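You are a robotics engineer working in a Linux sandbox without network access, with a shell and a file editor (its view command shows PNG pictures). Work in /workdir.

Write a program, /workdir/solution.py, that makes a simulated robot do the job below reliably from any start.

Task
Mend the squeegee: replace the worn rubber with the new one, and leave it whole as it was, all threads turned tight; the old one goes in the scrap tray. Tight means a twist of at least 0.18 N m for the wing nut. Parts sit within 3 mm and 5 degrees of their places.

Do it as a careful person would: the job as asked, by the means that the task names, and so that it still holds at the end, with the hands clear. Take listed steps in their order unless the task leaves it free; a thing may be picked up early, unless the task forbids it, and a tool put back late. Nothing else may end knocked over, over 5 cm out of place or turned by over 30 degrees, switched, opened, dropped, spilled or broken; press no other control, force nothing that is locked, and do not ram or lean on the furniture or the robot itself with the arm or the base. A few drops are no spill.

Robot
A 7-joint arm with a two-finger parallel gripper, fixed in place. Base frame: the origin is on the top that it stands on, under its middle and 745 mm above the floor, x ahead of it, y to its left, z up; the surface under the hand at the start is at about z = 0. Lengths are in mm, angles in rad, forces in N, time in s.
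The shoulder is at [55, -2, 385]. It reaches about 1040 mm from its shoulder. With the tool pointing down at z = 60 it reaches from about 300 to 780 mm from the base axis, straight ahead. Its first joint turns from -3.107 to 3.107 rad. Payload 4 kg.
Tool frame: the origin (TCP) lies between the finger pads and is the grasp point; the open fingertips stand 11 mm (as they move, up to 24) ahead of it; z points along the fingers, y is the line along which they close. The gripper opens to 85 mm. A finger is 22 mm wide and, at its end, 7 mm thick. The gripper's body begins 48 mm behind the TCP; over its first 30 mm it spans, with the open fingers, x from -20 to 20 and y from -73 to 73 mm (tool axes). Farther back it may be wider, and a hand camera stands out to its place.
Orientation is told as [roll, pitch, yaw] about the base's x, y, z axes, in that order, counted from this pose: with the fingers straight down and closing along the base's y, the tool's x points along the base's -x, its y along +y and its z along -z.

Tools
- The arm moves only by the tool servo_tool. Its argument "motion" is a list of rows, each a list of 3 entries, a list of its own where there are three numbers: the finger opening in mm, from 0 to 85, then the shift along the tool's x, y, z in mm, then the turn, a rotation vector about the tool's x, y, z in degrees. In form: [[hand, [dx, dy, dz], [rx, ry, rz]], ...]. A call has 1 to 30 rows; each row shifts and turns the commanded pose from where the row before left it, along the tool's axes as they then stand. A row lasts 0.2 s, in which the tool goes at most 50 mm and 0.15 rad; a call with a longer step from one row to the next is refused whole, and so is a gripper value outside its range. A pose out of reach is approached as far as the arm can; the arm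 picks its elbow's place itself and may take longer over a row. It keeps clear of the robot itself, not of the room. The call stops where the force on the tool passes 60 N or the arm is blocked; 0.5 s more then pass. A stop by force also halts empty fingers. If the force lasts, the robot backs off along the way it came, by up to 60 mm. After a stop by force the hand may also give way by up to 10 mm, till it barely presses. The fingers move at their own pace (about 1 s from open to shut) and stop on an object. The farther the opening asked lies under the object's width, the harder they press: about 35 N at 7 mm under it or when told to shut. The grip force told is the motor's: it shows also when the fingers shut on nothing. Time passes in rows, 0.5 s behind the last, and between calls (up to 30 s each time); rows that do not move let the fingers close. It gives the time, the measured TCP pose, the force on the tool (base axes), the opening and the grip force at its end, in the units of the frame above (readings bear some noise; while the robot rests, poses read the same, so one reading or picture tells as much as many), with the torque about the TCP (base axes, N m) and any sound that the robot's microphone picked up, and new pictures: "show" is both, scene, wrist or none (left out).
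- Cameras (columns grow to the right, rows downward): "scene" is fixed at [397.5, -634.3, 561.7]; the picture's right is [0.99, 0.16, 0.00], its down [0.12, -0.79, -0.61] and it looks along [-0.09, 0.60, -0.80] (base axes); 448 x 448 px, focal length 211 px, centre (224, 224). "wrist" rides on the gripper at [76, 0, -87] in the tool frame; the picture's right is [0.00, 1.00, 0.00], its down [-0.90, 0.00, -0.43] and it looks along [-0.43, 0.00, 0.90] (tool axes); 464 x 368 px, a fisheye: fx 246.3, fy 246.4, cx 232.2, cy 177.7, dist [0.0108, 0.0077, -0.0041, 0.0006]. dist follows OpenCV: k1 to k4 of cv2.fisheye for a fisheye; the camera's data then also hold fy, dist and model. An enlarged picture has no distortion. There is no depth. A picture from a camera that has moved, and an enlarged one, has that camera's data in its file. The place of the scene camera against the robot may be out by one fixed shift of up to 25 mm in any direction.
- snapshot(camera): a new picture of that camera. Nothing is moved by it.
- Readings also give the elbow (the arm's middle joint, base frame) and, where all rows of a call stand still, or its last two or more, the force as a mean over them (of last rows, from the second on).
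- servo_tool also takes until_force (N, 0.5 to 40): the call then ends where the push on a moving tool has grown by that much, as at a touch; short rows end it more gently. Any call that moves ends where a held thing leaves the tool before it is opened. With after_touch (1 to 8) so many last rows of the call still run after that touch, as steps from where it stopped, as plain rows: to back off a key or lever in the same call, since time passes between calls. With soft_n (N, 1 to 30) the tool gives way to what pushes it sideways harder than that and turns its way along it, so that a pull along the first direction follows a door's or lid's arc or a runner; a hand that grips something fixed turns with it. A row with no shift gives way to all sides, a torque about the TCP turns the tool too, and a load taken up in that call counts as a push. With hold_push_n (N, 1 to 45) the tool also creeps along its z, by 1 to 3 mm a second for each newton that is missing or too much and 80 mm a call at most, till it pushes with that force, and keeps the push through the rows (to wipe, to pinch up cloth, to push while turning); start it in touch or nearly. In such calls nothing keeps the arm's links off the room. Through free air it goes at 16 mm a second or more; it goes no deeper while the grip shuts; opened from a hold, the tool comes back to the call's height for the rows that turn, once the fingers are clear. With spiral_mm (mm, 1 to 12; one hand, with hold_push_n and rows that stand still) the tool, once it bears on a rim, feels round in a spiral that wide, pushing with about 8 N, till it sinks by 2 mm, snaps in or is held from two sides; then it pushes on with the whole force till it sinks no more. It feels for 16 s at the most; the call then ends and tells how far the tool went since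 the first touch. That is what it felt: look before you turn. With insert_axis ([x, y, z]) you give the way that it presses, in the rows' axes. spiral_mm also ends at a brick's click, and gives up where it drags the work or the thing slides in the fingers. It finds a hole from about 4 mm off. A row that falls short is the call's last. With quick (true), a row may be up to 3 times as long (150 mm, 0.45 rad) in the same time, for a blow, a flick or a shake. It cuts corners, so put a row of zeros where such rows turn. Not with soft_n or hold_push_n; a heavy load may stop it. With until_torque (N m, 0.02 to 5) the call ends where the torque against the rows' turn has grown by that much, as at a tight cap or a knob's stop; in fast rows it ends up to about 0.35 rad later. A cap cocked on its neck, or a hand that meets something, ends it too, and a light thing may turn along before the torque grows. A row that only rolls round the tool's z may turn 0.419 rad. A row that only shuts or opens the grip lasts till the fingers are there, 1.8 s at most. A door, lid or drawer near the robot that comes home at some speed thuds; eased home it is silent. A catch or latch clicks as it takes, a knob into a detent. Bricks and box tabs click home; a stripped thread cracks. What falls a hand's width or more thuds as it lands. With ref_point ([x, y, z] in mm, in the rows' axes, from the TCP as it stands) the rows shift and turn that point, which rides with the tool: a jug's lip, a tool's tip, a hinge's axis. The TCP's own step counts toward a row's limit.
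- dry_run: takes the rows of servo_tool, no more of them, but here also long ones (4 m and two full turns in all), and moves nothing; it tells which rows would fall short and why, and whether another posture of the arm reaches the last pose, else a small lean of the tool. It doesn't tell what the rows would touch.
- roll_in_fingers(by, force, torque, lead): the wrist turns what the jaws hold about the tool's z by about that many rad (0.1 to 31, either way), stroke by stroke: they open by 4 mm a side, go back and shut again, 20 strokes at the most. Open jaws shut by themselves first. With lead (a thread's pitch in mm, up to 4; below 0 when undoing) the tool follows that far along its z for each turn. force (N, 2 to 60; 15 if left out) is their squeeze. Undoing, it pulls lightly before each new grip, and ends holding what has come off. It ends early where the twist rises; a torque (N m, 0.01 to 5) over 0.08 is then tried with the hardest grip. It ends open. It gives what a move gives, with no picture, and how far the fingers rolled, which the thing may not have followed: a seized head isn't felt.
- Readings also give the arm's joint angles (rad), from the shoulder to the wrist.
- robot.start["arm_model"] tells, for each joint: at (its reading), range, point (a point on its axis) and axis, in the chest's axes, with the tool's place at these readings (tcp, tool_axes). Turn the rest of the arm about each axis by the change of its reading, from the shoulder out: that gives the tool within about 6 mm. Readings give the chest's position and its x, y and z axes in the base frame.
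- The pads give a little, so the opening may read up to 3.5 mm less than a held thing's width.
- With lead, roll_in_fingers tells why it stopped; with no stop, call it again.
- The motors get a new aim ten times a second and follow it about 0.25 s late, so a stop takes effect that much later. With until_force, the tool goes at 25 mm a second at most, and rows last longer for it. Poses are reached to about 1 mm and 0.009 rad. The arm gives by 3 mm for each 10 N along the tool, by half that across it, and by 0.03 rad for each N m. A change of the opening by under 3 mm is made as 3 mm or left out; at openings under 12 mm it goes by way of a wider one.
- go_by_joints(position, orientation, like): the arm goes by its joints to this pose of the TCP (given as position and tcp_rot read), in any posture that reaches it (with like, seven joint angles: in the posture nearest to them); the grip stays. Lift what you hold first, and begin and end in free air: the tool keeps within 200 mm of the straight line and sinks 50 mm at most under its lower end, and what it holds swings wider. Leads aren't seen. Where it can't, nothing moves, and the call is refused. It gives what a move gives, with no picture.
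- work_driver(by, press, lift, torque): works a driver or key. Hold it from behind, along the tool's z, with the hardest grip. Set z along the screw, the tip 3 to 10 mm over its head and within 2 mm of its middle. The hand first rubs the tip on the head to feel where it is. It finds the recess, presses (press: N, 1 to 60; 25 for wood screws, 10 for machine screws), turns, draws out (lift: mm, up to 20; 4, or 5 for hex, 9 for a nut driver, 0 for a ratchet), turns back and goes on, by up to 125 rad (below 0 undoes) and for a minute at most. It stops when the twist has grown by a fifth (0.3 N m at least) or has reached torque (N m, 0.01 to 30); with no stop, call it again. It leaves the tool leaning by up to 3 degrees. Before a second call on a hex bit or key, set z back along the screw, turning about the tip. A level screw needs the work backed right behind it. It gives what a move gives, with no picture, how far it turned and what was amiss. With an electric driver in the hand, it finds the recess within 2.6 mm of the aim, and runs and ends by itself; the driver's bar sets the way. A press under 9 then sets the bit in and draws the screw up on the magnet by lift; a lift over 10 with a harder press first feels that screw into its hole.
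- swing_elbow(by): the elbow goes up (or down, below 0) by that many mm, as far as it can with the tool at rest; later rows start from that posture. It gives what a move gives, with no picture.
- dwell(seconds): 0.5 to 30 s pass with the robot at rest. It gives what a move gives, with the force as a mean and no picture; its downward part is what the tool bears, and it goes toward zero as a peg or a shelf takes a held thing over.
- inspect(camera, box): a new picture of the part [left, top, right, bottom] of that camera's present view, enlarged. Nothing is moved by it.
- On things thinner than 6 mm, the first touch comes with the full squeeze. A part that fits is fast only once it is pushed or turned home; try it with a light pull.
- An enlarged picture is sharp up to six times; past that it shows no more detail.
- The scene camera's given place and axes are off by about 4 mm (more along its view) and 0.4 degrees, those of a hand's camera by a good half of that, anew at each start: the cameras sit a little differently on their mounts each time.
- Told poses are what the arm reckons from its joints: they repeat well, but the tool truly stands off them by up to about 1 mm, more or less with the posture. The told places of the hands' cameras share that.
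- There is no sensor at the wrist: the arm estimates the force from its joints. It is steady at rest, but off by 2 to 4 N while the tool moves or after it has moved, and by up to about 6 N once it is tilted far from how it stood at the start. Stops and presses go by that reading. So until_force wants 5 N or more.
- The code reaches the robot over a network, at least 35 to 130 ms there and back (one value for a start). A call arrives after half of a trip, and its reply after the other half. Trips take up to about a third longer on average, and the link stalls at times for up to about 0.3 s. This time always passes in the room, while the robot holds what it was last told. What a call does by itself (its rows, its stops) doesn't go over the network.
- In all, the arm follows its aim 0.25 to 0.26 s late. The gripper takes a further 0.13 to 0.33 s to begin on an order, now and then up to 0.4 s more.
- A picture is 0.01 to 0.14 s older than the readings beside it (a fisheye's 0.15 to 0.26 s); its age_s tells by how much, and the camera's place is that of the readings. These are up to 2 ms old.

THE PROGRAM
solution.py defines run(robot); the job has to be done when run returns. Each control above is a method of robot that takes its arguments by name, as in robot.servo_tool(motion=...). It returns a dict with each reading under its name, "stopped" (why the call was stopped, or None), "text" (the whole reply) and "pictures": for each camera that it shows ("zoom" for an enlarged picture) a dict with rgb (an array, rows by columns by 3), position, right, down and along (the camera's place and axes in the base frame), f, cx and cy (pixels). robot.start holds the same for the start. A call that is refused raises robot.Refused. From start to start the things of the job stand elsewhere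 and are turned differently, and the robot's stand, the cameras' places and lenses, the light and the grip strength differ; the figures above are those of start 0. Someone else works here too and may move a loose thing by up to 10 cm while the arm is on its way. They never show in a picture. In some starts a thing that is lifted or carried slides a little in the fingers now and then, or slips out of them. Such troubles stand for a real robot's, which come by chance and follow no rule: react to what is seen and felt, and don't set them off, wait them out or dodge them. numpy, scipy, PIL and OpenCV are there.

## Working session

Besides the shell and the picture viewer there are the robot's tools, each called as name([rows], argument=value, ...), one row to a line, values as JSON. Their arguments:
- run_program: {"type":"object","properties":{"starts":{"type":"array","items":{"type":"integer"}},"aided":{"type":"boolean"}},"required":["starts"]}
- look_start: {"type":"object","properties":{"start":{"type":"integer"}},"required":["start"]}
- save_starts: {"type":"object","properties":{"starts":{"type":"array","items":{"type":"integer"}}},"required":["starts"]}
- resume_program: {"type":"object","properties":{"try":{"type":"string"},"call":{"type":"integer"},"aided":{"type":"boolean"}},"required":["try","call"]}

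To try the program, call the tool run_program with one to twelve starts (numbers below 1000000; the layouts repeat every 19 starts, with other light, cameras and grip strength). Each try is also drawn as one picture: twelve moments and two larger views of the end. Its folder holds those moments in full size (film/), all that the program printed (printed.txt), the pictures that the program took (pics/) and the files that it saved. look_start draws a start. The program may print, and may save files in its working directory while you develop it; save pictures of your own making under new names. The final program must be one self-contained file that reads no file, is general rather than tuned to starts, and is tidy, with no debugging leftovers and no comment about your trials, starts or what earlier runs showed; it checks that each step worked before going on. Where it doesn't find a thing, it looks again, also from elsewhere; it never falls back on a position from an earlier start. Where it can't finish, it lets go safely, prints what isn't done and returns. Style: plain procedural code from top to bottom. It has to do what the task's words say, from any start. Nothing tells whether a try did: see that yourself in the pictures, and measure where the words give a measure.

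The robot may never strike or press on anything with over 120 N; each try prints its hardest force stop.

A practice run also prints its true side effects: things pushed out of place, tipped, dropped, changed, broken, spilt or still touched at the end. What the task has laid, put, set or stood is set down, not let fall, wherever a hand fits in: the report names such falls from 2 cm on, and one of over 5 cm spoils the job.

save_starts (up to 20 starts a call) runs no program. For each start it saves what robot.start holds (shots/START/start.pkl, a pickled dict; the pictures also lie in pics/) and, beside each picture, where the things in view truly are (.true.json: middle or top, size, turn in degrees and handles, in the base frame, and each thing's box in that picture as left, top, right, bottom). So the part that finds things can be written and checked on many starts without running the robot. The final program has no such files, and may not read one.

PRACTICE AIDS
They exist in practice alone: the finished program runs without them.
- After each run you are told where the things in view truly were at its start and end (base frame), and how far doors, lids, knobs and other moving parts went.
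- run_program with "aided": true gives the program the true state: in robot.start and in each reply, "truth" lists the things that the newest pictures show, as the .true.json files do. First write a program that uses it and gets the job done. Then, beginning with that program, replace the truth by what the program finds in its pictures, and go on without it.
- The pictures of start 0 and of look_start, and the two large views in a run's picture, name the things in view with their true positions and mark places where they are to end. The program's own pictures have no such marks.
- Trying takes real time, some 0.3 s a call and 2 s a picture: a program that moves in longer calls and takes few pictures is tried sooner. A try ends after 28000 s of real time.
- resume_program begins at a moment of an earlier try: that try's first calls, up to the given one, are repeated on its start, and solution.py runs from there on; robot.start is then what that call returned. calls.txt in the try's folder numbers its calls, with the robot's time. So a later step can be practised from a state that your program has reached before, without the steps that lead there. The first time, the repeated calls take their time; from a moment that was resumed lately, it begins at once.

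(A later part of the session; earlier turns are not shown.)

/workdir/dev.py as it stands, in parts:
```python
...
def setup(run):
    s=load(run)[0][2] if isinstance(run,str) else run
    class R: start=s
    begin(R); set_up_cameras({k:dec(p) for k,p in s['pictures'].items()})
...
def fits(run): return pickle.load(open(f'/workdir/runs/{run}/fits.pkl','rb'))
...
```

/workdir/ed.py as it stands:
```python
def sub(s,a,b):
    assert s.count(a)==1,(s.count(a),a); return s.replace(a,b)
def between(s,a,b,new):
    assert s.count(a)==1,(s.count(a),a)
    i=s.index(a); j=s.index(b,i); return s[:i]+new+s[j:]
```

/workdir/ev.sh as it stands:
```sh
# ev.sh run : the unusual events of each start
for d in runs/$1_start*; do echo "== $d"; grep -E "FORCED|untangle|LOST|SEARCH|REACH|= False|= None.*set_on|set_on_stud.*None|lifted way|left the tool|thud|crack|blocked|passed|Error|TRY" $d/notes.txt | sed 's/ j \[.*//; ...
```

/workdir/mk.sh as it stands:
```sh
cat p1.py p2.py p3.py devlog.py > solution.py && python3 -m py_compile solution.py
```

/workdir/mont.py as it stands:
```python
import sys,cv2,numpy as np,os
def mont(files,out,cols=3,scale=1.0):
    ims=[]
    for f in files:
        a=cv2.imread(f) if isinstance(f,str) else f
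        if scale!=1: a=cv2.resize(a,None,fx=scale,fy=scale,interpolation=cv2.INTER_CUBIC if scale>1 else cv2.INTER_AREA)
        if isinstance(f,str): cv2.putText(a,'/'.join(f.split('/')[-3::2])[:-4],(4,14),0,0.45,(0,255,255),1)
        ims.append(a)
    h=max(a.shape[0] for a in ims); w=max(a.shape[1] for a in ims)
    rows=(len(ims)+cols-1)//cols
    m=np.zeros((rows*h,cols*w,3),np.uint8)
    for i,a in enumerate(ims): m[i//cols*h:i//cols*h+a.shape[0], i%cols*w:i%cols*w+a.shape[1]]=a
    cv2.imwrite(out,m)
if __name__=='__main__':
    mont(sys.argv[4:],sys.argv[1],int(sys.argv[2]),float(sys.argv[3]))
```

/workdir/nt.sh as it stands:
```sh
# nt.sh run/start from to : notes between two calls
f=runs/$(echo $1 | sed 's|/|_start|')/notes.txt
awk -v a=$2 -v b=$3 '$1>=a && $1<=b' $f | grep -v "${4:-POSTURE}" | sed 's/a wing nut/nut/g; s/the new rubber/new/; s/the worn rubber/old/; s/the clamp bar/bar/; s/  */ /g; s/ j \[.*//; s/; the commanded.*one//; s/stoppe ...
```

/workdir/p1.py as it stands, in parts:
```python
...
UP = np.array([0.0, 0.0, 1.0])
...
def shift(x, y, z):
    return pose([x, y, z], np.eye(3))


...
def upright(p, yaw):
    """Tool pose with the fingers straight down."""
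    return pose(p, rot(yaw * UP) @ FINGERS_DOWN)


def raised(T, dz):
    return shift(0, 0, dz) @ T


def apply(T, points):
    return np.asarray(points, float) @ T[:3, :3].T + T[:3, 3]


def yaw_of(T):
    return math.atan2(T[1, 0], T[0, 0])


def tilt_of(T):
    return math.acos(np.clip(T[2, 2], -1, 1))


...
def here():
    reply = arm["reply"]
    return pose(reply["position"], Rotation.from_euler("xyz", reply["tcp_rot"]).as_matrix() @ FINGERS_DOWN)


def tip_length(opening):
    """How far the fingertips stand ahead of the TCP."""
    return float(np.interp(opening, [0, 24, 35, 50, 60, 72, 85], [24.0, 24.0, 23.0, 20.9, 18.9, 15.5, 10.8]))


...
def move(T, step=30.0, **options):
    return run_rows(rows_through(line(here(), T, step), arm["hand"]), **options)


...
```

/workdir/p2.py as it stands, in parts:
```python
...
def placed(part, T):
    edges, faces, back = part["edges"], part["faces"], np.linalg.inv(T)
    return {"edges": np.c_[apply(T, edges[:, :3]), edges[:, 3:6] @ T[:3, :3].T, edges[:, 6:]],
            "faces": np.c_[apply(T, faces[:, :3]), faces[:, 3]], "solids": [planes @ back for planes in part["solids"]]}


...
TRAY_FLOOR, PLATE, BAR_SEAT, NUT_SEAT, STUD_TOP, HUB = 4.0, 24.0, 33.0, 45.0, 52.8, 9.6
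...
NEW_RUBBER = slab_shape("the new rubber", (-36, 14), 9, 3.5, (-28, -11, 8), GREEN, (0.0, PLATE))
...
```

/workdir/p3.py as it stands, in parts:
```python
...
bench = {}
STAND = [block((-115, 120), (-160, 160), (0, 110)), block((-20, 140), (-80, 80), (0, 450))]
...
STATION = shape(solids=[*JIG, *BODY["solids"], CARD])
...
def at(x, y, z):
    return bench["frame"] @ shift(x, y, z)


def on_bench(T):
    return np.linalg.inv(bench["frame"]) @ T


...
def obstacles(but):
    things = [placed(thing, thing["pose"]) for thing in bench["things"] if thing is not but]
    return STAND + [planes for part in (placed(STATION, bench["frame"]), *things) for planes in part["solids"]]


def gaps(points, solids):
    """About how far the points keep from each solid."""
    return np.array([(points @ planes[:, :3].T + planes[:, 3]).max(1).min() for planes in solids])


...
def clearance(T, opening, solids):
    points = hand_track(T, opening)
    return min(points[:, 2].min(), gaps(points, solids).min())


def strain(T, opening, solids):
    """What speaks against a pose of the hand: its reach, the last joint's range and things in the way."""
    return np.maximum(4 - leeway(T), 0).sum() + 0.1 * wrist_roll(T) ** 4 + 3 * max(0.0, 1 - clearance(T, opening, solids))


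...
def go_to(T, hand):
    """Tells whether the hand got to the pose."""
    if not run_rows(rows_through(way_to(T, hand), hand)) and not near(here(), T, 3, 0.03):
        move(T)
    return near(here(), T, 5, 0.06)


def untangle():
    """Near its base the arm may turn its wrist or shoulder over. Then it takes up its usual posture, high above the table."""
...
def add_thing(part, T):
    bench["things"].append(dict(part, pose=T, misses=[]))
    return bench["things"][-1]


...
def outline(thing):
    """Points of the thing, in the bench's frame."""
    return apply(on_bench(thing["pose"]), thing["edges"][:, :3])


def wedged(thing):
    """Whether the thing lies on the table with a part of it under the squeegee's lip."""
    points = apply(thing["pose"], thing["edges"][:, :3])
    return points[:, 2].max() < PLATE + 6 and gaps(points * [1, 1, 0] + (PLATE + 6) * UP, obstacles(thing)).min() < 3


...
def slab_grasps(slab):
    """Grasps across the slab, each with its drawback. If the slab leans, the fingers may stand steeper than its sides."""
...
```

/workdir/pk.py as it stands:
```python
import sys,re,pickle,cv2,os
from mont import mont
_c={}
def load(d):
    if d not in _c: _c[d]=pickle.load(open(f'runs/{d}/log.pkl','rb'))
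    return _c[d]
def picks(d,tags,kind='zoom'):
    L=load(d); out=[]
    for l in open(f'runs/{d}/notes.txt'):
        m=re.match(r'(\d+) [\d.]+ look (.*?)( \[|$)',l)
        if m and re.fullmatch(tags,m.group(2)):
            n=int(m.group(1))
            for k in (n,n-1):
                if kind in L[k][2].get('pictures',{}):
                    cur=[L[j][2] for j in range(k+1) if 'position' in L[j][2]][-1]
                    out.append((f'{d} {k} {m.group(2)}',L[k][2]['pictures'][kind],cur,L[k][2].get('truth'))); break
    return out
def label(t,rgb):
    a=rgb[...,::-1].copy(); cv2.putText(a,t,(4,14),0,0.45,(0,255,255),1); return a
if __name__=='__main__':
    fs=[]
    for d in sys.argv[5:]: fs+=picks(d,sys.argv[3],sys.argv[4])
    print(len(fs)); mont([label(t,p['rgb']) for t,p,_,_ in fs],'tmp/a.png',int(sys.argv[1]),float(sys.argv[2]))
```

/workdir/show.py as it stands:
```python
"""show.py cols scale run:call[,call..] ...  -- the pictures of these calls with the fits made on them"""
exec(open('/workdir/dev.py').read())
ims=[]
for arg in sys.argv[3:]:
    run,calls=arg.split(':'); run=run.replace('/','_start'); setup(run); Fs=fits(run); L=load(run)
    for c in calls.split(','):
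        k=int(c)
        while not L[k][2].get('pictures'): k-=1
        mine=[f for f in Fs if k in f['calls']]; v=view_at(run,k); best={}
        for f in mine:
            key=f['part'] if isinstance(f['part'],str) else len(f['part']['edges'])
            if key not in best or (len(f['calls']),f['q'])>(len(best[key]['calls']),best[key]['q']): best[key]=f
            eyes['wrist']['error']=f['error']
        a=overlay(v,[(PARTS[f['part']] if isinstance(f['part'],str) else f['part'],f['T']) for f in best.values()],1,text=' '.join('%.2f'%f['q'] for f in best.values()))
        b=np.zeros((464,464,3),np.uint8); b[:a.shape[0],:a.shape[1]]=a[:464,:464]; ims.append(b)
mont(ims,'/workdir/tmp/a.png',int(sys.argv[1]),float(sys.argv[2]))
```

run_program(starts=[380,381,382,385,386,387,388,390,392,395,396,398])

```text
start 380: the program ran to its end; ended at 1234 s after 638 calls; force stops 0; side effects: none; picture: runs/015_start380/film.png
truly, at the start (base frame, mm): new rubber middle [48.0, -285.0, 14.0], turned -118.0 degrees; clamp bar middle [360.0, -235.0, 39.0], turned 0.0 degrees; wing nut middle [285.0, -235.0, 54.0], turned 0.0 degrees; wing nut middle [360.0, -235.0, 54.0], turned 0.0 degrees; wing nut middle [435.0, -235.0, 54.0], turned 0.0 degrees; worn rubber middle [360.0, -246.0, 29.0], turned 0.0 degrees; scrap top [680.0, -235.0, 4.0], turned 0.0 degrees; squeegee handle middle [360.0, -200.0, 34.0], turned 0.0 degrees; wooden rest middle [-1.0, -192.0, 8.0], turned 7.0 degrees; leaflet middle [380.0, 82.0, 133.0], turned 8.0 degrees
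truly, at the end (base frame, mm): new rubber middle [359.0, -246.0, 28.0], turned 0.0 degrees; clamp bar middle [359.0, -234.0, 39.0], turned 0.0 degrees; wing nut middle [284.0, -235.0, 54.0], turned 29.0 degrees; wing nut middle [359.0, -235.0, 54.0], turned 46.0 degrees; wing nut middle [434.0, -236.0, 54.0], turned 59.0 degrees; worn rubber middle [681.0, -233.0, 9.0], turned 0.0 degrees; scrap top [681.0, -235.0, 4.0], turned 0.0 degrees; squeegee handle middle [360.0, -200.0, 34.0], turned 0.0 degrees; leaflet middle [380.0, 82.0, 133.0], turned 8.0 degrees; scrap tray middle [681.0, -235.0, 13.0], turned 0.0 degrees; wooden rest middle [-1.0, -192.0, 8.0], turned 7.0 degrees
The squeegee is mended.

start 381: the program ran to its end; ended at 1295 s after 652 calls; force stops 0; side effects: none; picture: runs/015_start381/film.png
truly, at the start (base frame, mm): new rubber middle [179.0, 306.0, 21.0], turned 1.0 degrees; clamp bar middle [460.0, 215.0, 39.0], turned 0.0 degrees; wing nut middle [385.0, 215.0, 54.0], turned 0.0 degrees; wing nut middle [460.0, 215.0, 54.0], turned 0.0 degrees; wing nut middle [535.0, 215.0, 54.0], turned 0.0 degrees; worn rubber middle [460.0, 204.0, 29.0], turned 0.0 degrees; scrap top [780.0, 215.0, 4.0], turned 0.0 degrees; squeegee handle middle [460.0, 250.0, 34.0], turned 0.0 degrees; leaflet middle [543.0, 459.0, 133.0], turned -2.0 degrees; scrap tray middle [780.0, 215.0, 13.0], turned 0.0 degrees
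truly, at the end (base frame, mm): new rubber middle [460.0, 205.0, 28.0], turned 0.0 degrees; clamp bar middle [460.0, 216.0, 39.0], turned 0.0 degrees; wing nut middle [384.0, 215.0, 54.0], turned 114.0 degrees; wing nut middle [459.0, 215.0, 54.0], turned 113.0 degrees; wing nut middle [534.0, 214.0, 54.0], turned 116.0 degrees; worn rubber middle [781.0, 219.0, 9.0], turned 0.0 degrees; scrap top [780.0, 215.0, 4.0], turned 0.0 degrees; squeegee handle middle [460.0, 250.0, 34.0], turned 0.0 degrees; leaflet middle [543.0, 459.0, 133.0], turned -2.0 degrees; wooden rest middle [179.0, 306.0, 8.0], turned 1.0 degrees; scrap tray middle [780.0, 215.0, 13.0], turned 0.0 degrees
The squeegee is mended.

start 382: the program ran to its end; ended at 1027 s after 543 calls; force stops 0; side effects: none; picture: runs/015_start382/film.png
truly, at the start (base frame, mm): new rubber middle [200.0, 301.0, 14.0], turned 91.0 degrees; clamp bar middle [360.0, 215.0, 39.0], turned 0.0 degrees; wing nut middle [285.0, 215.0, 54.0], turned 0.0 degrees; wing nut middle [360.0, 215.0, 54.0], turned 0.0 degrees; wing nut middle [435.0, 215.0, 54.0], turned 0.0 degrees; worn rubber middle [360.0, 204.0, 29.0], turned 0.0 degrees; scrap top [680.0, 215.0, 4.0], turned 0.0 degrees
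truly, at the end (base frame, mm): new rubber middle [200.0, 301.0, 14.0], turned 91.0 degrees; clamp bar middle [457.0, 41.0, 6.0], turned 0.0 degrees; wing nut middle [406.0, 111.0, 9.0], turned 90.0 degrees; wing nut middle [460.0, 109.0, 9.0], turned 90.0 degrees; wing nut middle [517.0, 109.0, 9.0], turned 90.0 degrees; worn rubber middle [682.0, 218.0, 9.0], turned 0.0 degrees; scrap top [680.0, 215.0, 4.0], turned 0.0 degrees; squeegee handle middle [361.0, 251.0, 34.0], turned 0.0 degrees; leaflet middle [481.0, 485.0, 133.0], turned 6.0 degrees; scrap tray middle [680.0, 215.0, 13.0], turned 0.0 degrees; wooden rest middle [40.0, 194.0, 8.0], turned 0.0 degrees
Stopped, because the new rubber doesn't go onto the studs. Not done: fit the new rubber, fit the clamp bar, screw the wing nuts tight, check the squeegee.

start 385: the program ran to its end; ended at 1129 s after 629 calls; force stops 0; side effects: none; picture: runs/015_start385/film.png
truly, at the start (base frame, mm): new rubber middle [294.0, 277.0, 14.0], turned -81.0 degrees; clamp bar middle [460.0, 215.0, 39.0], turned 0.0 degrees; wing nut middle [385.0, 215.0, 54.0], turned 0.0 degrees; wing nut middle [460.0, 215.0, 54.0], turned 0.0 degrees; wing nut middle [535.0, 215.0, 54.0], turned 0.0 degrees; worn rubber middle [460.0, 204.0, 29.0], turned 0.0 degrees; scrap top [780.0, 215.0, 4.0], turned 0.0 degrees; squeegee handle middle [460.0, 250.0, 34.0], turned 0.0 degrees; leaflet middle [546.0, 528.0, 133.0], turned 5.0 degrees; scrap tray middle [780.0, 215.0, 13.0], turned 0.0 degrees
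truly, at the end (base frame, mm): new rubber middle [291.0, 276.0, 14.0], turned -80.0 degrees; clamp bar middle [556.0, 41.0, 6.0], turned 0.0 degrees; wing nut middle [505.0, 110.0, 9.0], turned 60.0 degrees; wing nut middle [558.0, 110.0, 9.0], turned 90.0 degrees; wing nut middle [616.0, 111.0, 9.0], turned 90.0 degrees; worn rubber middle [781.0, 218.0, 9.0], turned 0.0 degrees; scrap top [780.0, 215.0, 4.0], turned 0.0 degrees; squeegee handle middle [459.0, 250.0, 34.0], turned 0.0 degrees; leaflet middle [546.0, 528.0, 133.0], turned 5.0 degrees; wooden rest middle [140.0, 194.0, 8.0], turned 0.0 degrees; scrap tray middle [780.0, 215.0, 13.0], turned 0.0 degrees
Stopped, because the new rubber doesn't go onto the studs. Not done: fit the new rubber, fit the clamp bar, screw the wing nuts tight, check the squeegee.

start 386: the program ran to its end; ended at 1316 s after 662 calls; force stops 0; side effects: none; picture: runs/015_start386/film.png
truly, at the start (base frame, mm): new rubber middle [105.0, 243.0, 21.0], turned 4.0 degrees; clamp bar middle [460.0, 215.0, 39.0], turned 0.0 degrees; wing nut middle [385.0, 215.0, 54.0], turned 0.0 degrees; wing nut middle [460.0, 215.0, 54.0], turned 0.0 degrees; wing nut middle [535.0, 215.0, 54.0], turned 0.0 degrees; worn rubber middle [460.0, 204.0, 29.0], turned 0.0 degrees; scrap top [780.0, 215.0, 4.0], turned 0.0 degrees; squeegee handle middle [460.0, 250.0, 34.0], turned 0.0 degrees; scrap tray middle [780.0, 215.0, 13.0], turned 0.0 degrees
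truly, at the end (base frame, mm): new rubber middle [459.0, 205.0, 28.0], turned 0.0 degrees; clamp bar middle [459.0, 216.0, 39.0], turned 0.0 degrees; wing nut middle [385.0, 216.0, 54.0], turned 143.0 degrees; wing nut middle [460.0, 216.0, 54.0], turned 122.0 degrees; wing nut middle [535.0, 215.0, 54.0], turned 117.0 degrees; worn rubber middle [781.0, 218.0, 9.0], turned 0.0 degrees; scrap top [781.0, 215.0, 4.0], turned 0.0 degrees; squeegee handle middle [460.0, 251.0, 34.0], turned 0.0 degrees; leaflet middle [417.0, 443.0, 133.0], turned 7.0 degrees; scrap tray middle [781.0, 215.0, 13.0], turned 0.0 degrees; wooden rest middle [105.0, 243.0, 8.0], turned 4.0 degrees
The squeegee is mended.

start 387: the program ran to its end; ended at 1275 s after 659 calls; force stops 0; side effects: none; picture: runs/015_start387/film.png
truly, at the start (base frame, mm): new rubber middle [243.0, -351.0, 5.0], turned 165.0 degrees; clamp bar middle [460.0, -235.0, 39.0], turned 0.0 degrees; wing nut middle [385.0, -235.0, 54.0], turned 0.0 degrees; wing nut middle [460.0, -235.0, 54.0], turned 0.0 degrees; wing nut middle [535.0, -235.0, 54.0], turned 0.0 degrees; worn rubber middle [460.0, -246.0, 29.0], turned 0.0 degrees; scrap top [780.0, -235.0, 4.0], turned 0.0 degrees; squeegee handle middle [460.0, -200.0, 34.0], turned 0.0 degrees; wooden rest middle [140.0, -256.0, 8.0], turned 0.0 degrees
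truly, at the end (base frame, mm): new rubber middle [460.0, -246.0, 28.0], turned 0.0 degrees; clamp bar middle [460.0, -235.0, 39.0], turned 0.0 degrees; wing nut middle [385.0, -235.0, 54.0], turned 68.0 degrees; wing nut middle [460.0, -235.0, 54.0], turned 60.0 degrees; wing nut middle [535.0, -235.0, 54.0], turned 70.0 degrees; worn rubber middle [780.0, -233.0, 9.0], turned 0.0 degrees; scrap top [780.0, -235.0, 4.0], turned 0.0 degrees; squeegee handle middle [460.0, -199.0, 34.0], turned 0.0 degrees; leaflet middle [454.0, 69.0, 133.0], turned -13.0 degrees; wooden rest middle [140.0, -256.0, 8.0], turned 0.0 degrees; scrap tray middle [780.0, -235.0, 13.0], turned 0.0 degrees
The squeegee is mended.

start 388: the program ran to its end; ended at 1281 s after 645 calls; force stops 0; side effects: none; picture: runs/015_start388/film.png
truly, at the start (base frame, mm): new rubber middle [828.0, 259.0, 21.0], turned -160.0 degrees; clamp bar middle [490.0, 235.0, 39.0], turned 180.0 degrees; wing nut middle [565.0, 235.0, 54.0], turned 180.0 degrees; wing nut middle [490.0, 235.0, 54.0], turned 180.0 degrees; wing nut middle [415.0, 235.0, 54.0], turned 180.0 degrees; worn rubber middle [490.0, 246.0, 29.0], turned 180.0 degrees; scrap top [170.0, 235.0, 4.0], turned 180.0 degrees; leaflet middle [538.0, -99.0, 133.0], turned -176.0 degrees; squeegee handle middle [490.0, 199.0, 34.0], turned 180.0 degrees
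truly, at the end (base frame, mm): new rubber middle [489.0, 246.0, 28.0], turned 180.0 degrees; clamp bar middle [490.0, 235.0, 39.0], turned 180.0 degrees; wing nut middle [565.0, 234.0, 54.0], turned -64.0 degrees; wing nut middle [490.0, 235.0, 54.0], turned -62.0 degrees; wing nut middle [415.0, 235.0, 54.0], turned -56.0 degrees; worn rubber middle [169.0, 233.0, 9.0], turned -180.0 degrees; scrap top [170.0, 235.0, 4.0], turned 180.0 degrees; squeegee handle middle [490.0, 199.0, 34.0], turned 180.0 degrees; leaflet middle [538.0, -99.0, 133.0], turned -176.0 degrees; scrap tray middle [170.0, 235.0, 13.0], turned 180.0 degrees; wooden rest middle [828.0, 259.0, 8.0], turned -160.0 degrees
The squeegee is mended.

start 390: the program ran to its end; ended at 1276 s after 632 calls; force stops 0; side effects: none; picture: runs/015_start390/film.png
truly, at the start (base frame, mm): new rubber middle [152.0, 268.0, 16.0], turned 163.0 degrees; clamp bar middle [460.0, 215.0, 39.0], turned 0.0 degrees; wing nut middle [385.0, 215.0, 54.0], turned 0.0 degrees; wing nut middle [460.0, 215.0, 54.0], turned 0.0 degrees; wing nut middle [535.0, 215.0, 54.0], turned 0.0 degrees; worn rubber middle [460.0, 204.0, 29.0], turned 0.0 degrees; scrap top [780.0, 215.0, 4.0], turned 0.0 degrees; wooden rest middle [132.0, 319.0, 8.0], turned -20.0 degrees; squeegee handle middle [460.0, 250.0, 34.0], turned 0.0 degrees; leaflet middle [562.0, 505.0, 133.0], turned 4.0 degrees
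truly, at the end (base frame, mm): new rubber middle [459.0, 204.0, 28.0], turned 0.0 degrees; clamp bar middle [460.0, 215.0, 39.0], turned 0.0 degrees; wing nut middle [384.0, 215.0, 54.0], turned 137.0 degrees; wing nut middle [459.0, 215.0, 54.0], turned 130.0 degrees; wing nut middle [534.0, 214.0, 54.0], turned 106.0 degrees; worn rubber middle [781.0, 218.0, 9.0], turned 0.0 degrees; scrap top [780.0, 216.0, 4.0], turned 0.0 degrees; squeegee handle middle [460.0, 250.0, 34.0], turned 0.0 degrees; leaflet middle [562.0, 505.0, 133.0], turned 4.0 degrees; scrap tray middle [780.0, 216.0, 13.0], turned 0.0 degrees; wooden rest middle [132.0, 320.0, 8.0], turned -20.0 degrees
The squeegee is mended.

start 392: the program ran to its end; ended at 1273 s after 639 calls; force stops 0; side effects: none; picture: runs/015_start392/film.png
truly, at the start (base frame, mm): new rubber middle [197.0, -297.0, 5.0], turned -164.0 degrees; clamp bar middle [460.0, -185.0, 39.0], turned 0.0 degrees; wing nut middle [385.0, -185.0, 54.0], turned 0.0 degrees; wing nut middle [460.0, -185.0, 54.0], turned 0.0 degrees; wing nut middle [535.0, -185.0, 54.0], turned 0.0 degrees; worn rubber middle [460.0, -196.0, 29.0], turned 0.0 degrees; scrap top [780.0, -185.0, 4.0], turned 0.0 degrees; wooden rest middle [140.0, -206.0, 8.0], turned 0.0 degrees
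truly, at the end (base frame, mm): new rubber middle [461.0, -196.0, 28.0], turned 0.0 degrees; clamp bar middle [460.0, -185.0, 39.0], turned 0.0 degrees; wing nut middle [385.0, -184.0, 54.0], turned 64.0 degrees; wing nut middle [460.0, -184.0, 54.0], turned 80.0 degrees; wing nut middle [535.0, -185.0, 54.0], turned 86.0 degrees; worn rubber middle [782.0, -184.0, 9.0], turned 0.0 degrees; scrap top [781.0, -185.0, 4.0], turned 0.0 degrees; squeegee handle middle [460.0, -149.0, 34.0], turned 0.0 degrees; leaflet middle [412.0, 94.0, 133.0], turned -9.0 degrees; scrap tray middle [781.0, -185.0, 13.0], turned 0.0 degrees; wooden rest middle [140.0, -206.0, 8.0], turned 0.0 degrees
The squeegee is mended.

start 395: the program ran to its end; ended at 1322 s after 660 calls; force stops 0; side effects: none; picture: runs/015_start395/film.png
truly, at the start (base frame, mm): new rubber middle [240.0, -306.0, 5.0], turned 175.0 degrees; clamp bar middle [460.0, -185.0, 39.0], turned 0.0 degrees; wing nut middle [385.0, -185.0, 54.0], turned 0.0 degrees; worn rubber middle [460.0, -196.0, 29.0], turned 0.0 degrees; scrap top [780.0, -185.0, 4.0], turned 0.0 degrees; wooden rest middle [140.0, -206.0, 8.0], turned 0.0 degrees
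truly, at the end (base frame, mm): new rubber middle [460.0, -196.0, 28.0], turned 0.0 degrees; clamp bar middle [460.0, -186.0, 39.0], turned 0.0 degrees; wing nut middle [385.0, -185.0, 54.0], turned 40.0 degrees; wing nut middle [460.0, -185.0, 54.0], turned 79.0 degrees; wing nut middle [535.0, -186.0, 54.0], turned 60.0 degrees; worn rubber middle [781.0, -183.0, 9.0], turned 0.0 degrees; scrap top [780.0, -185.0, 4.0], turned 0.0 degrees; squeegee handle middle [460.0, -150.0, 34.0], turned 0.0 degrees; leaflet middle [399.0, 63.0, 133.0], turned 0.0 degrees; scrap tray middle [780.0, -185.0, 13.0], turned 0.0 degrees; wooden rest middle [140.0, -206.0, 8.0], turned 0.0 degrees
The squeegee is mended.

start 396: the program ran to its end; ended at 1275 s after 660 calls; force stops 0; side effects: none; picture: runs/015_start396/film.png
truly, at the start (base frame, mm): new rubber middle [807.0, 276.0, 21.0], turned -173.0 degrees; clamp bar middle [490.0, 235.0, 39.0], turned 180.0 degrees; wing nut middle [565.0, 235.0, 54.0], turned 180.0 degrees; wing nut middle [490.0, 235.0, 54.0], turned 180.0 degrees; wing nut middle [415.0, 235.0, 54.0], turned 180.0 degrees; worn rubber middle [490.0, 246.0, 29.0], turned 180.0 degrees; scrap top [170.0, 235.0, 4.0], turned 180.0 degrees; scrap tray middle [170.0, 235.0, 13.0], turned 180.0 degrees; squeegee handle middle [490.0, 199.0, 34.0], turned 180.0 degrees
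truly, at the end (base frame, mm): new rubber middle [490.0, 245.0, 28.0], turned 180.0 degrees; clamp bar middle [491.0, 235.0, 39.0], turned 179.0 degrees; wing nut middle [566.0, 234.0, 54.0], turned -51.0 degrees; wing nut middle [491.0, 235.0, 54.0], turned -47.0 degrees; wing nut middle [416.0, 235.0, 54.0], turned -59.0 degrees; worn rubber middle [170.0, 234.0, 9.0], turned -180.0 degrees; scrap top [170.0, 235.0, 4.0], turned 180.0 degrees; squeegee handle middle [490.0, 199.0, 34.0], turned 180.0 degrees; leaflet middle [476.0, -38.0, 133.0], turned 165.0 degrees; scrap tray middle [170.0, 235.0, 13.0], turned 180.0 degrees; wooden rest middle [807.0, 276.0, 8.0], turned -173.0 degrees
The squeegee is mended.

start 398: the program ran to its end; ended at 1379 s after 723 calls; force stops 0; side effects: none; picture: runs/015_start398/film.png
truly, at the start (base frame, mm): new rubber middle [223.0, -245.0, 7.0], turned -133.0 degrees; clamp bar middle [456.0, 124.0, 39.0], turned 45.0 degrees; wing nut middle [403.0, 71.0, 54.0], turned 45.0 degrees; wing nut middle [456.0, 124.0, 54.0], turned 45.0 degrees; wing nut middle [509.0, 177.0, 54.0], turned 45.0 degrees; worn rubber middle [464.0, 116.0, 29.0], turned 45.0 degrees; scrap top [682.0, 350.0, 4.0], turned 45.0 degrees; squeegee handle middle [431.0, 149.0, 34.0], turned 45.0 degrees; wooden rest middle [252.0, -151.0, 8.0], turned 35.0 degrees
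truly, at the end (base frame, mm): new rubber middle [463.0, 117.0, 28.0], turned 45.0 degrees; clamp bar middle [456.0, 124.0, 39.0], turned 45.0 degrees; wing nut middle [403.0, 71.0, 54.0], turned 112.0 degrees; wing nut middle [456.0, 124.0, 54.0], turned 117.0 degrees; wing nut middle [509.0, 177.0, 54.0], turned 118.0 degrees; worn rubber middle [683.0, 351.0, 9.0], turned 45.0 degrees; scrap top [683.0, 350.0, 4.0], turned 45.0 degrees; squeegee handle middle [431.0, 149.0, 34.0], turned 45.0 degrees; leaflet middle [325.0, 374.0, 133.0], turned 44.0 degrees; scrap tray middle [683.0, 350.0, 13.0], turned 45.0 degrees; wooden rest middle [252.0, -151.0, 8.0], turned 35.0 degrees
The squeegee is mended.
```

```bash
cd /workdir; for s in 382 385; do echo == $s; grep -n "transfer" runs/015_start$s/notes.txt | grep new | head -1; n=$(grep "> transfer the new" runs/015_start$s/notes.txt | head -1 | cut -d' ' -f1); sh nt.sh 015/$s $n $((n+75)) | head -32; done
```

```text
== 382
123:366 686 > transfer the new rubber (<0.0 0.0 24.0 y0.0 t0.0>)
366 686 measure_squeegee model = None (0.77 [361.77, 214.69] 0.48)
366 686 > transfer new (<0.0 0.0 24.0 y0.0 t0.0>)
372 695 study new = (0.89 <-169.3 87.4 5.7 y90.7 t18.8>) 
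372 695 > rake new
373 695 STOP (REACH: row 10 (row 10: joint 4 at its end ; short by 3.0 mm and 0.052 rad)) p [199.0, 175.5, 120.5] F [1.2, 0.8, -0.1] Tz -0.06 w 0.0
374 702 STOP (REACH: row 1 (row 1: joint 4 at its end ; short by 6.0 mm and 0.07 rad)) p [199.5, 174.9, 116.5] F [2.1, 1.1, -0.2] Tz -0.01 w 0.0
374 702 go_to <-164.0 -49.5 90.0 y90.0 t180.0> = False p [199.5, 174.9, 116.5] F [2.1, 1.1, -0.2] Tz -0.01 w 0.0
374 702 rake = None
374 702 transfer = False
376 710 untangle = True p [363.6, 64.7, 279.7] F [1.0, 0.1, 0.1] Tz -0.02 w 0.0
382 717 study new = (0.9 <-169.3 87.3 5.8 y90.7 t18.8>) 
388 728 measure_squeegee model = None (0.76 [361.86, 214.7] 0.52)
388 728 > transfer new (<0.0 0.0 24.0 y0.0 t0.0>)
394 737 study new = (0.9 <-169.5 87.4 6.0 y90.7 t18.7>) 
394 737 > rake new
395 737 STOP (REACH: row 10 (row 10: joint 4 at its end ; short by 5.0 mm and 0.14 rad)) p [199.5, 174.8, 121.7] F [0.9, 0.9, 0.5] Tz 0.05 w 0.0
396 743 STOP (REACH: row 1 (row 1: joint 4 at its end ; short by 7.0 mm and 0.07 rad)) p [200.4, 174.9, 116.4] F [1.4, 0.9, 0.4] Tz 0.11 w 0.0
396 744 go_to <-164.2 -49.5 90.4 y90.0 t180.0> = False p [200.4, 174.9, 116.4] F [1.4, 0.9, 0.4] Tz 0.11 w 0.0
396 744 rake = None
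396 744 transfer = False
398 752 untangle = True p [363.0, 64.5, 280.4] F [1.8, 1.1, -0.4] Tz -0.04 w 0.0
404 760 study new = (0.89 <-169.5 87.5 5.9 y90.7 t18.7>) 
410 771 measure_squeegee model = None (0.76 [361.81, 214.86] 0.46)
410 771 > transfer new (<0.0 0.0 24.0 y-0.0 t0.0>)
416 780 study new = (0.88 <-169.4 87.1 6.0 y90.7 t18.9>) 
416 780 > rake new
417 780 STOP (REACH: row 10 (row 10: joint 4 at its end ; short by 4.0 mm and 0.052 rad)) p [199.2, 175.6, 121.0] F [0.9, 0.9, 0.0] Tz -0.06 w 0.0
418 787 STOP (REACH: row 1 (row 1: joint 4 at its end ; short by 5.0 mm and 0.052 rad)) p [200.2, 176.1, 117.0] F [1.3, 0.4, -0.2] Tz -0.04 w 0.0
418 788 go_to <-164.1 -49.5 90.3 y90.0 t180.0> = False p [200.2, 176.1, 117.0] F [1.3, 0.4, -0.2] Tz -0.04 w 0.0
418 788 rake = None
418 788 transfer = False
420 797 untangle = True p [363.0, 65.5, 279.9] F [0.9, -0.1, -0.7] Tz -0.04 w 0.0
== 385
131:396 778 > transfer the new rubber (<-0.0 0.0 24.0 y0.0 t0.0>)
396 778 measure_squeegee model = None (0.77 [458.29, 214.78] -0.07)
396 778 > transfer new (<-0.0 0.0 24.0 y0.0 t0.0>)
402 785 study new = (0.92 <-153.5 63.6 12.4 y-81.4 t13.3>) 
402 785 > rake new
407 797 rake = None
407 797 transfer = False
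419 808 study new = (0.92 <-153.6 63.3 12.7 y-81.4 t13.8>) 
425 821 measure_squeegee model = None (0.81 [458.2, 214.73] -0.11)
425 821 > transfer new (<0.0 -0.0 24.0 y0.0 t0.0>)
431 828 study new = (0.92 <-153.5 63.3 12.5 y-81.4 t13.5>) 
431 828 > rake new
436 840 rake = None
436 840 transfer = False
448 851 study new = (0.92 <-154.1 63.3 12.3 y-81.3 t13.3>) 
454 863 measure_squeegee model = None (0.82 [458.23, 214.77] -0.11)
454 863 > transfer new (<-0.0 0.0 24.0 y-0.0 t0.0>)
460 870 study new = (0.91 <-154.0 63.3 12.6 y-81.3 t13.3>) 
460 870 > rake new
465 883 rake = None
465 883 transfer = False
```

```bash
cd /workdir && sh ev.sh 015 170 8 | grep -v "comes_tight"
```

```text
== runs/015_start380
== runs/015_start381
== runs/015_start382
373 695 STOP (REACH: row 10 (row 10: joint 4 at its end ; short by 3.0 mm and 0.052 rad)) p [199.0, 175.5, 120.5] w 0.0
374 702 STOP (REACH: row 1 (row 1: joint 4 at its end ; short by 6.0 mm and 0.07 rad)) p [199.5, 174.9, 116.5] w 0.0
374 702 go_to <-164.0 -49.5 90.0 y90.0 t180.0> = False p [199.5, 174.9, 116.5] w 0.0
374 702 transfer = False
376 710 untangle = True p [363.6, 64.7, 279.7] w 0.0
395 737 STOP (REACH: row 10 (row 10: joint 4 at its end ; short by 5.0 mm and 0.14 rad)) p [199.5, 174.8, 121.7] w 0.0
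396 743 STOP (REACH: row 1 (row 1: joint 4 at its end ; short by 7.0 mm and 0.07 rad)) p [200.4, 174.9, 116.4] w 0.0
396 744 go_to <-164.2 -49.5 90.4 y90.0 t180.0> = False p [200.4, 174.9, 116.4] w 0.0
== runs/015_start385
119 232 STOP row 2: the held thing left the tool () p [411.0, 202.3, 102.2] w 0.0
119 233 go_to <45.0 -105.0 70.6 y90.0 t180.0> = False p [411.0, 202.3, 102.2] w 0.0
121 236 LOST nut <-48.1 -12.4 33.0 y-60.6 t0.0>
407 797 transfer = False
436 840 transfer = False
465 883 transfer = False
494 926 transfer = False
523 970 transfer = False
== runs/015_start386
300 613 STOP row 4: the held thing left the tool () p [461.5, 215.5, 84.2] w 0.0
302 618 LOST bar <0.6 0.5 33.0 y0.2 t0.0>
302 618 transfer = False
394 750 in_reach <-310.9 31.4 38.5 y4.0 t179.3> = False
395 750 in_reach <-320.9 30.8 40.5 y3.9 t166.1> = False
396 750 in_reach <-309.2 31.6 39.3 y4.0 t175.2> = False
== runs/015_start387
== runs/015_start388
== runs/015_start390
43 74 untangle = True p [459.7, 65.1, 280.0] w 85.3
377 735 lifted way 70.0 29 <-16.7 -11.7 82.3 y0.2 t175.7>
== runs/015_start392
== runs/015_start395
== runs/015_start396
== runs/015_start398
345 653 STOP row 5: the held thing left the tool () p [525.8, 184.5, 82.6] w 0.0
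345 655 go_to <318.2 1.8 82.4 y0.0 t175.1> = False p [525.8, 184.5, 82.6] w 0.0
347 658 LOST old <93.8 4.6 33.0 y0.5 t0.0>
347 658 transfer = False
425 775 take new = False ([-0.33, -11.31, 29.81] lean 0.01 roll -1.34 p [225.2, -247.7, 77.8] w 61.2
425 775 transfer = False
484 869 STOP row 5: the held thing left the tool () p [647.0, 68.3, 60.3] w 0.0
486 873 LOST bar <94.2 -175.4 0.0 y-0.6 t0.0>
```

```bash
cd /workdir && python3 show.py 2 1.3 015/382:369,372 015/385:399,402 && cat > t26.py <<'E'
exec(open('/workdir/dev.py').read())
import glob
for d in sorted(glob.glob('runs/01[125]_start*')):
    run=d[5:]; setup(run); Fs=fits(run)
    N=[f for f in Fs if f['part']=='the new rubber' and f['q']>0.6 and len(f['calls'])==2]
    if not N: continue
    f=N[0]; bench.update(frame=f['frame'],things=[]); s=add_thing(NEW_RUBBER,f['T']); S=f['T']; solids=obstacles(s); B=on_bench(S)
    c=np.array([clearance(S@G,61,solids) for _,G in slab_grasps(s)])
    print(run,int(run[9:])%19,B[:3,3].round(),'yaw %.0f tilt %.0f'%(math.degrees(yaw_of(B)),math.degrees(tilt_of(B))),'wedged',wedged(s),'n',(c>-2.5).sum(),'best',c.max().round(1),'top',outline(s)[:,2].max().round(1))
E
python3 t26.py
```

```text
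011_start0 0 [-303.  -55.   10.] yaw -118 tilt 5 wedged False n 215 best 18.2 top 28.0
011_start1 1 [-281.  103.   17.] yaw 1 tilt 2 wedged False n 40 best 18.7 top 26.6
011_start10 10 [-310.   43.   12.] yaw 163 tilt 6 wedged False n 242 best 23.9 top 31.5
011_start11 11 [-151.  -91.    1.] yaw -14 tilt 0 wedged False n 242 best 5.0 top 10.4
011_start17 17 [-311.  -72.    0.] yaw -20 tilt 1 wedged False n 235 best 4.0 top 9.5
011_start18 18 [-424. -110.    2.] yaw -178 tilt 4 wedged False n 242 best 6.2 top 15.4
011_start2 2 [-169.   86.    6.] yaw 91 tilt 19 wedged True n 71 best 0.9 top 26.8
011_start3 3 [-139. -258.    0.] yaw -173 tilt 0 wedged False n 242 best 4.1 top 9.6
011_start4 4 [-257.   23.   13.] yaw 80 tilt 18 wedged True n 1681 best 9.7 top 27.6
011_start5 5 [-155.   64.   13.] yaw -81 tilt 13 wedged True n 92 best 7.4 top 28.7
011_start6 6 [-356.   39.   17.] yaw 4 tilt 1 wedged False n 242 best 20.2 top 26.5
011_start8 8 [-342.  -13.   17.] yaw 20 tilt 1 wedged False n 242 best 20.3 top 26.4
012_start19 0 [-303.  -55.   10.] yaw -118 tilt 5 wedged False n 214 best 18.1 top 28.0
012_start20 1 [-281.  101.   17.] yaw 1 tilt 2 wedged False n 46 best 19.2 top 26.6
012_start21 2 [-169.   85.    6.] yaw 91 tilt 20 wedged True n 150 best 1.5 top 27.4
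012_start22 3 [-142. -257.   -0.] yaw -173 tilt 1 wedged False n 242 best 3.6 top 9.3
012_start25 6 [-356.   38.   16.] yaw 4 tilt 1 wedged False n 242 best 20.2 top 25.8
012_start26 7 [-220. -127.   -0.] yaw 165 tilt 0 wedged False n 242 best 4.0 top 9.4
012_start27 8 [-341.  -13.   16.] yaw 20 tilt 0 wedged False n 242 best 20.6 top 25.9
012_start28 9 [-220. -113.   16.] yaw -10 tilt 1 wedged False n 242 best 19.3 top 25.8
012_start31 12 [-260. -124.    0.] yaw -164 tilt 0 wedged False n 242 best 4.2 top 9.3
012_start33 14 [-223. -107.    0.] yaw 2 tilt 0 wedged False n 242 best 4.3 top 9.5
012_start34 15 [-221. -133.   -0.] yaw 175 tilt 1 wedged False n 242 best 3.9 top 9.5
012_start37 18 [-424. -108.    3.] yaw -178 tilt 3 wedged False n 242 best 6.5 top 14.9
015_start380 0 [-302.  -55.   10.] yaw -117 tilt 5 wedged False n 214 best 17.6 top 28.1
015_start381 1 [-281.  102.   17.] yaw 1 tilt 2 wedged False n 44 best 19.1 top 26.4
015_start382 2 [-169.   86.    6.] yaw 91 tilt 19 wedged True n 100 best 0.6 top 26.6
015_start385 5 [-155.   64.   13.] yaw -82 tilt 13 wedged True n 89 best 7.3 top 28.2
015_start386 6 [-356.   37.   16.] yaw 4 tilt 1 wedged False n 242 best 19.2 top 25.4
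015_start387 7 [-220. -127.    0.] yaw 165 tilt 0 wedged False n 242 best 4.4 top 9.8
015_start388 8 [-341.  -13.   17.] yaw 20 tilt 0 wedged False n 242 best 20.9 top 26.2
015_start390 10 [-310.   43.   12.] yaw 163 tilt 6 wedged False n 242 best 25.4 top 33.0
015_start392 12 [-260. -123.    0.] yaw -164 tilt 0 wedged False n 242 best 4.2 top 9.3
015_start395 15 [-222. -131.    1.] yaw 175 tilt 1 wedged False n 242 best 4.4 top 10.0
015_start396 16 [-318.  -29.   16.] yaw 7 tilt 0 wedged False n 242 best 20.5 top 25.7
015_start398 18 [-425. -107.    2.] yaw -178 tilt 3 wedged False n 242 best 6.1 top 14.9
```

View /workdir/tmp/a.png

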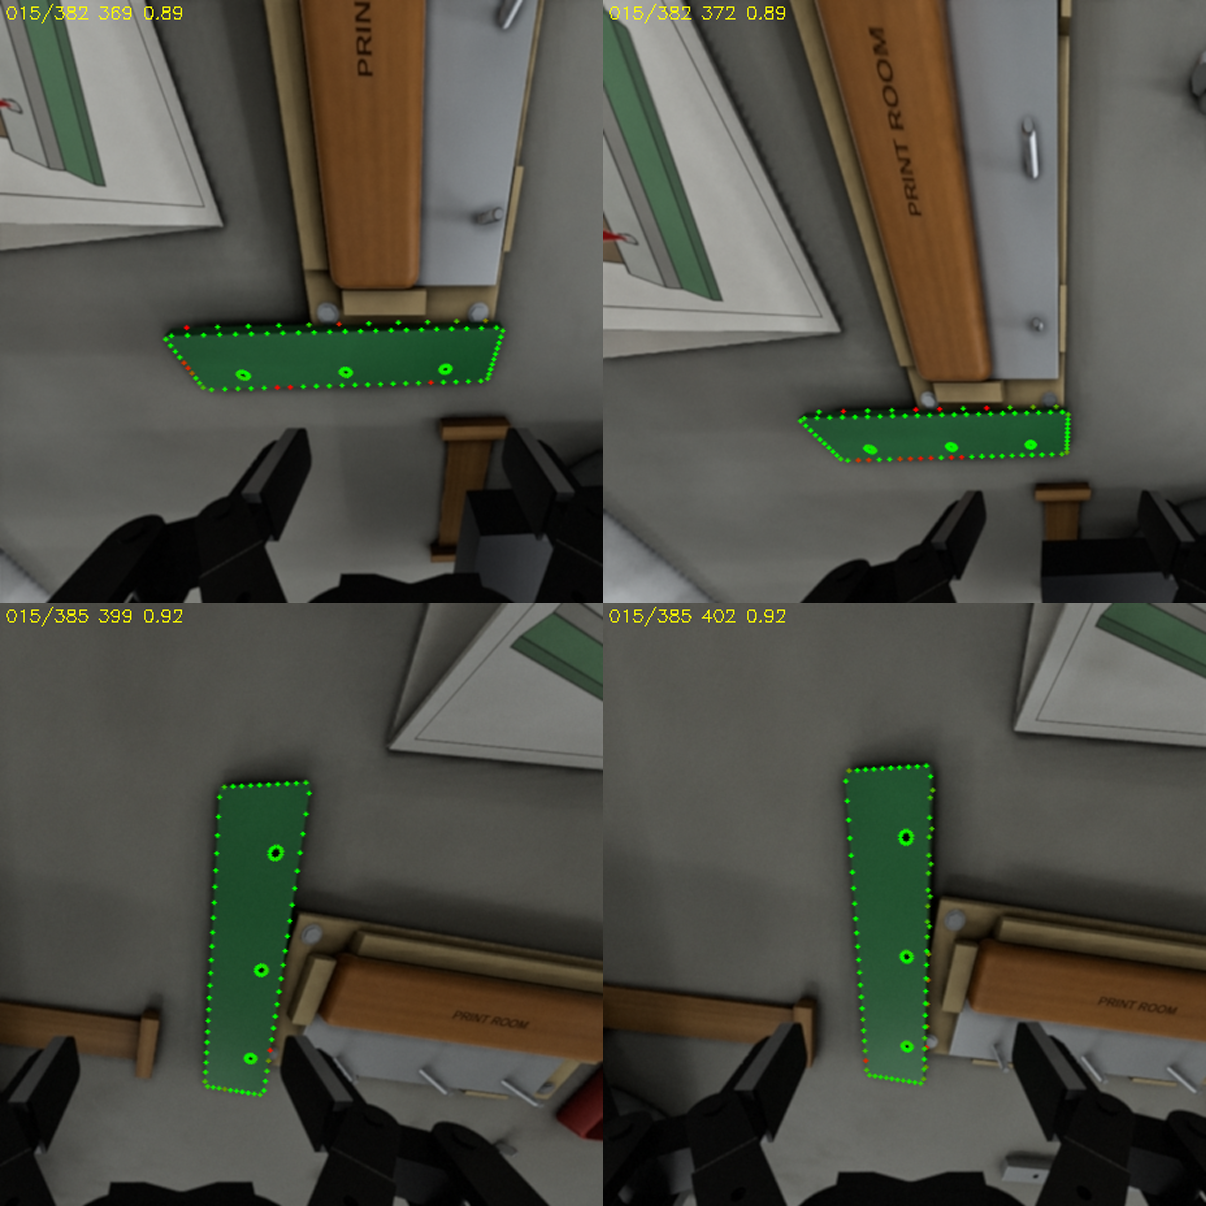

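```bash
cd /workdir && cat > x1.py <<'E'
from ed import *
s=open('p3.py').read()
s=between(s,'def obstacles','def gaps','''def loose_solids(but):
    return [planes for thing in bench["things"] if thing is not but for planes in placed(thing, thing["pose"])["solids"]]


def obstacles(but):
    return STAND + placed(STATION, bench["frame"])["solids"] + loose_solids(but)


''')
s=between(s,'def wedged','def check_hold','''def wedged(thing):
    """Whether the thing lies on the table with a part of it under the lip of a rubber on the squeegee."""
    points = outline(thing)
    raised_to_lip = apply(bench["frame"], points * [1, 1, 0] + (PLATE + 6) * UP)
    return points[:, 2].max() < PLATE + 6 and np.abs(points[:, 0]).min() < 110 and gaps(raised_to_lip, loose_solids(thing)).min() < 3


def rake(slab):
    """Presses the shut fingertips on the slab and draws it away from the squeegee, or tips it if it stands on edge."""
    points, solids, frame = outline(slab), obstacles(slab), bench["frame"]
    (x, y, _), top = points.mean(0), points[:, 2].max()
    away = math.copysign(1, x) * frame[:3, 0] if abs(x) > 138 and y > -50 else -frame[:3, 1]
    above = at(x, min(y, -49.5) if wedged(slab) else y, top + tip_length(0))[:3, 3]
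    T = min((upright(above, yaw_of(frame) + quarter * math.pi / 2) for quarter in range(4)), key=lambda T: strain(T, 0, solids))
    untangle()
    if go_to(raised(T, 40), 0):
        move(raised(T, 12), 12)
        if move(raised(T, -top / 2), 1.5, until_force=7):
            move(shift(*(30 * away)) @ here(), 3, hold_push_n=8)
            slab["pose"] = shift(*(25 * away)) @ slab["pose"]
        move(raised(here(), 35), 8)


''')
open('p3.py','w').write(s)
E
python3 x1.py && sh mk.sh && python3 t26.py | grep -c "wedged True"; python3 t15.py 015 2>&1 | tail -40; cat t15.py
```

```text
0
38 542 z82 pre -0.11 | stop 0.04 | 0.10 0.08 -0.03 0.17 0.11 0.11 0.00 0.04 0.03 0.05 0.07 0.11 | open 0.08  grip 35
38 557 z82 pre 0.08 | stop 0.08 | 0.41 0.31 0.45 0.45 0.31 0.43 0.35 0.55 | open 0.00  grip 35
38 621 z82 pre -0.06 | stop -0.05 | 0.07 0.04 0.20 0.18 0.05 -0.01 -0.02 0.01 -0.01 -0.13 -0.03 -0.01 | open -0.05  grip 35
38 641 z81 pre 0.08 | stop -0.19 | 0.30 0.50 | open 0.02  grip 34
38 479 z80 pre -0.08 | stop -0.34 | 0.00 0.16(w4.1) 0.05(w4.1) 0.16(w4.1) 0.29(w4.1) 0.19(w4.1) 0.34(w4.1) 0.37(w4.1) 0.38(w4.1) 0.35(w4.1) 0.37(w4.1) 0.43(w4.3) | open -0.08  grip 29
38 553 z81 pre -0.15 | stop -0.12 | 0.16 0.24(w4.1) 0.12(w4.1) 0.14(w4.1) 0.31(w4.1) 0.36(w4.1) 0.37(w4.1) 0.43(w4.1) 0.44(w4.3) 0.41(w4.3) 0.52(w4.9) | open -0.12  grip 29
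38 626 z82 pre -0.03 | stop -0.26 | 0.09 0.38(w4.1) 0.52(w4.1) | open -0.10  grip 30
39 479 z82 pre 0.13 | stop 0.09 | 0.42(w4.1) 0.51(w4.1) | open 0.09  grip 28
39 543 z82 pre 0.07 | stop -0.06 | 0.30 0.57(w4.1) | open 0.09  grip 29
39 607 z81 pre -0.01 | stop -0.01 | 0.33(w4.1) 0.49(w4.1) | open 0.18  grip 29
39 614 z81 pre 0.27 | stop -0.08 | 0.26 0.63(w4.1) | open 0.14  grip 29
39 441 z88 pre 0.02 | stop 0.05 | | open 0.17  grip 27
39 474 z81 pre 0.22 | stop 0.24 | 0.58 | open 0.03  grip 28
39 513 z86 pre -0.02 | stop -0.01 |
39 514 z85 pre -0.01 | stop 0.21 | | open 0.10  grip 28
39 520 z85 pre -0.01 | stop 0.11 |
39 539 z82 pre 0.01 | stop 0.02 | 0.09 0.18 0.06 0.14 0.12 0.09 0.06 0.07 0.07 0.13 0.21 0.04 | open 0.01  grip 28
39 554 z82 pre 0.03 | stop 0.01 | 0.32 0.43 0.36 0.40 0.30 0.47 | open 0.06  grip 28
39 622 z82 pre 0.14 | stop 0.10 | 0.48 | open 0.09  grip 28
39 460 z84 pre -0.11 | stop -0.11 |
39 461 z84 pre -0.11 | stop 0.13 | | open 0.06  grip 39
39 479 z81 pre 0.06 | stop -0.10 | 0.39 0.47 | open 0.15  grip 39
39 486 z81 pre 0.42 | stop 0.04 | 0.31 0.81 | open 0.13  grip 39
39 535 z84 pre -0.13 | stop 0.21 |
39 551 z81 pre -0.01 | stop -0.05 | 0.43 0.21 0.38 0.42 0.55 | open 0.06  grip 38
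39 618 z81 pre -0.08 | stop -0.09 | -0.01 0.03 0.02 -0.04 -0.04 0.11 0.30 0.01 0.07 0.05 0.18 0.15 | open 0.23  grip 38
39 633 z81 pre 0.24 | stop -0.10 | 0.44 0.44 0.51 | open 0.28  grip 38
39 641 z82 pre 0.08 | stop -0.17 | 0.32 0.82 | open 0.10  grip 39
39 486 z82 pre 0.09 | stop -0.21 | 0.17 0.26 0.23 0.32(w4.1) 0.43(w4.1) 0.52(w4.1) | open 0.17  grip 37
39 536 z85 pre -0.05 | stop 0.04 |
39 555 z82 pre 0.13 | stop -0.10 | 0.48 | open 0.14  grip 36
39 591 z86 pre 0.07 | stop 0.36 | | open 0.20  grip 37
39 606 z83 pre 0.02 | stop 0.17 |
39 616 z82 pre 0.03 | stop 0.20 | 0.27 0.28 0.26 0.29 0.27 0.14 0.09 0.12 0.09 0.16 0.11 0.09 | open 0.04  grip 37
39 634 z82 pre 0.11 | stop 0.03 | 0.37 0.42 0.51(w4.1) | open 0.22  grip 37
39 642 z81 pre 0.17 | stop -0.25 | 0.37 0.52(w4.1) | open 0.14  grip 37
39 577 z81 pre 0.02 | stop -0.24 | 0.35 0.48 | open 0.02  grip 24
39 629 z83 pre -0.26 | stop -0.09 |
39 642 z81 pre 0.05 | stop -0.14 | 0.18 0.50 | open -0.02  grip 25
39 706 z82 pre 0.15 | stop -0.02 | 0.55 | open -0.06  grip 24
import pickle,glob,sys,numpy as np
for f in sorted(glob.glob('runs/%s_start*/log.pkl'%sys.argv[1])):
    L=pickle.load(open(f,'rb'))
    for k,(n,kw,r) in enumerate(L):
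        if n=='servo_tool' and r['stopped'] and 'torque grew' in r['stopped']:
            s='%s %d z%.0f pre %.2f | stop %.2f |'%(f[14:16],k,r['position'][2],L[k-1][2]['wrist_torque'][2],r['wrist_torque'][2]); j=k+1
            while len(L[j][1].get('motion',[]))==1 and L[j][1]['motion'][0][0]==0:
                s+=' %.2f'%L[j][2]['wrist_torque'][2]+('(w%.1f)'%L[j][2]['grip_width'] if L[j][2]['grip_width']>4 else ''); j+=1
            if L[j][1]['motion'][0][0]>0: s+=' | open %.2f  grip %.0f'%(L[j][2]['wrist_torque'][2],r['grasp_force'])
            print(s)Traceback (most recent call last):
  File "/workdir/t26.py", line 9, in <module>
    print(run,int(run[9:])%19,B[:3,3].round(),'yaw %.0f tilt %.0f'%(math.degrees(yaw_of(B)),math.degrees(tilt_of(B))),'wedged',wedged(s),'n',(c>-2.5).sum(),'best',c.max().round(1),'top',outline(s)[:,2].max().round(1))
                                                                                                                               ~~~~~~^^^
  File "<string>", line 976, in wedged
    return umr_minimum(a, axis, None, out, keepdims, initial, where)
ValueError: zero-size array to reduction operation minimum which has no identity
```

```bash
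cd /workdir && sed -i "s/things=\[\]); s=add_thing/things=[]); add_thing(BAR,at(95,-175,0)); s=add_thing/" t26.py && python3 t26.py | grep -c "wedged True"
```

```text
0
```

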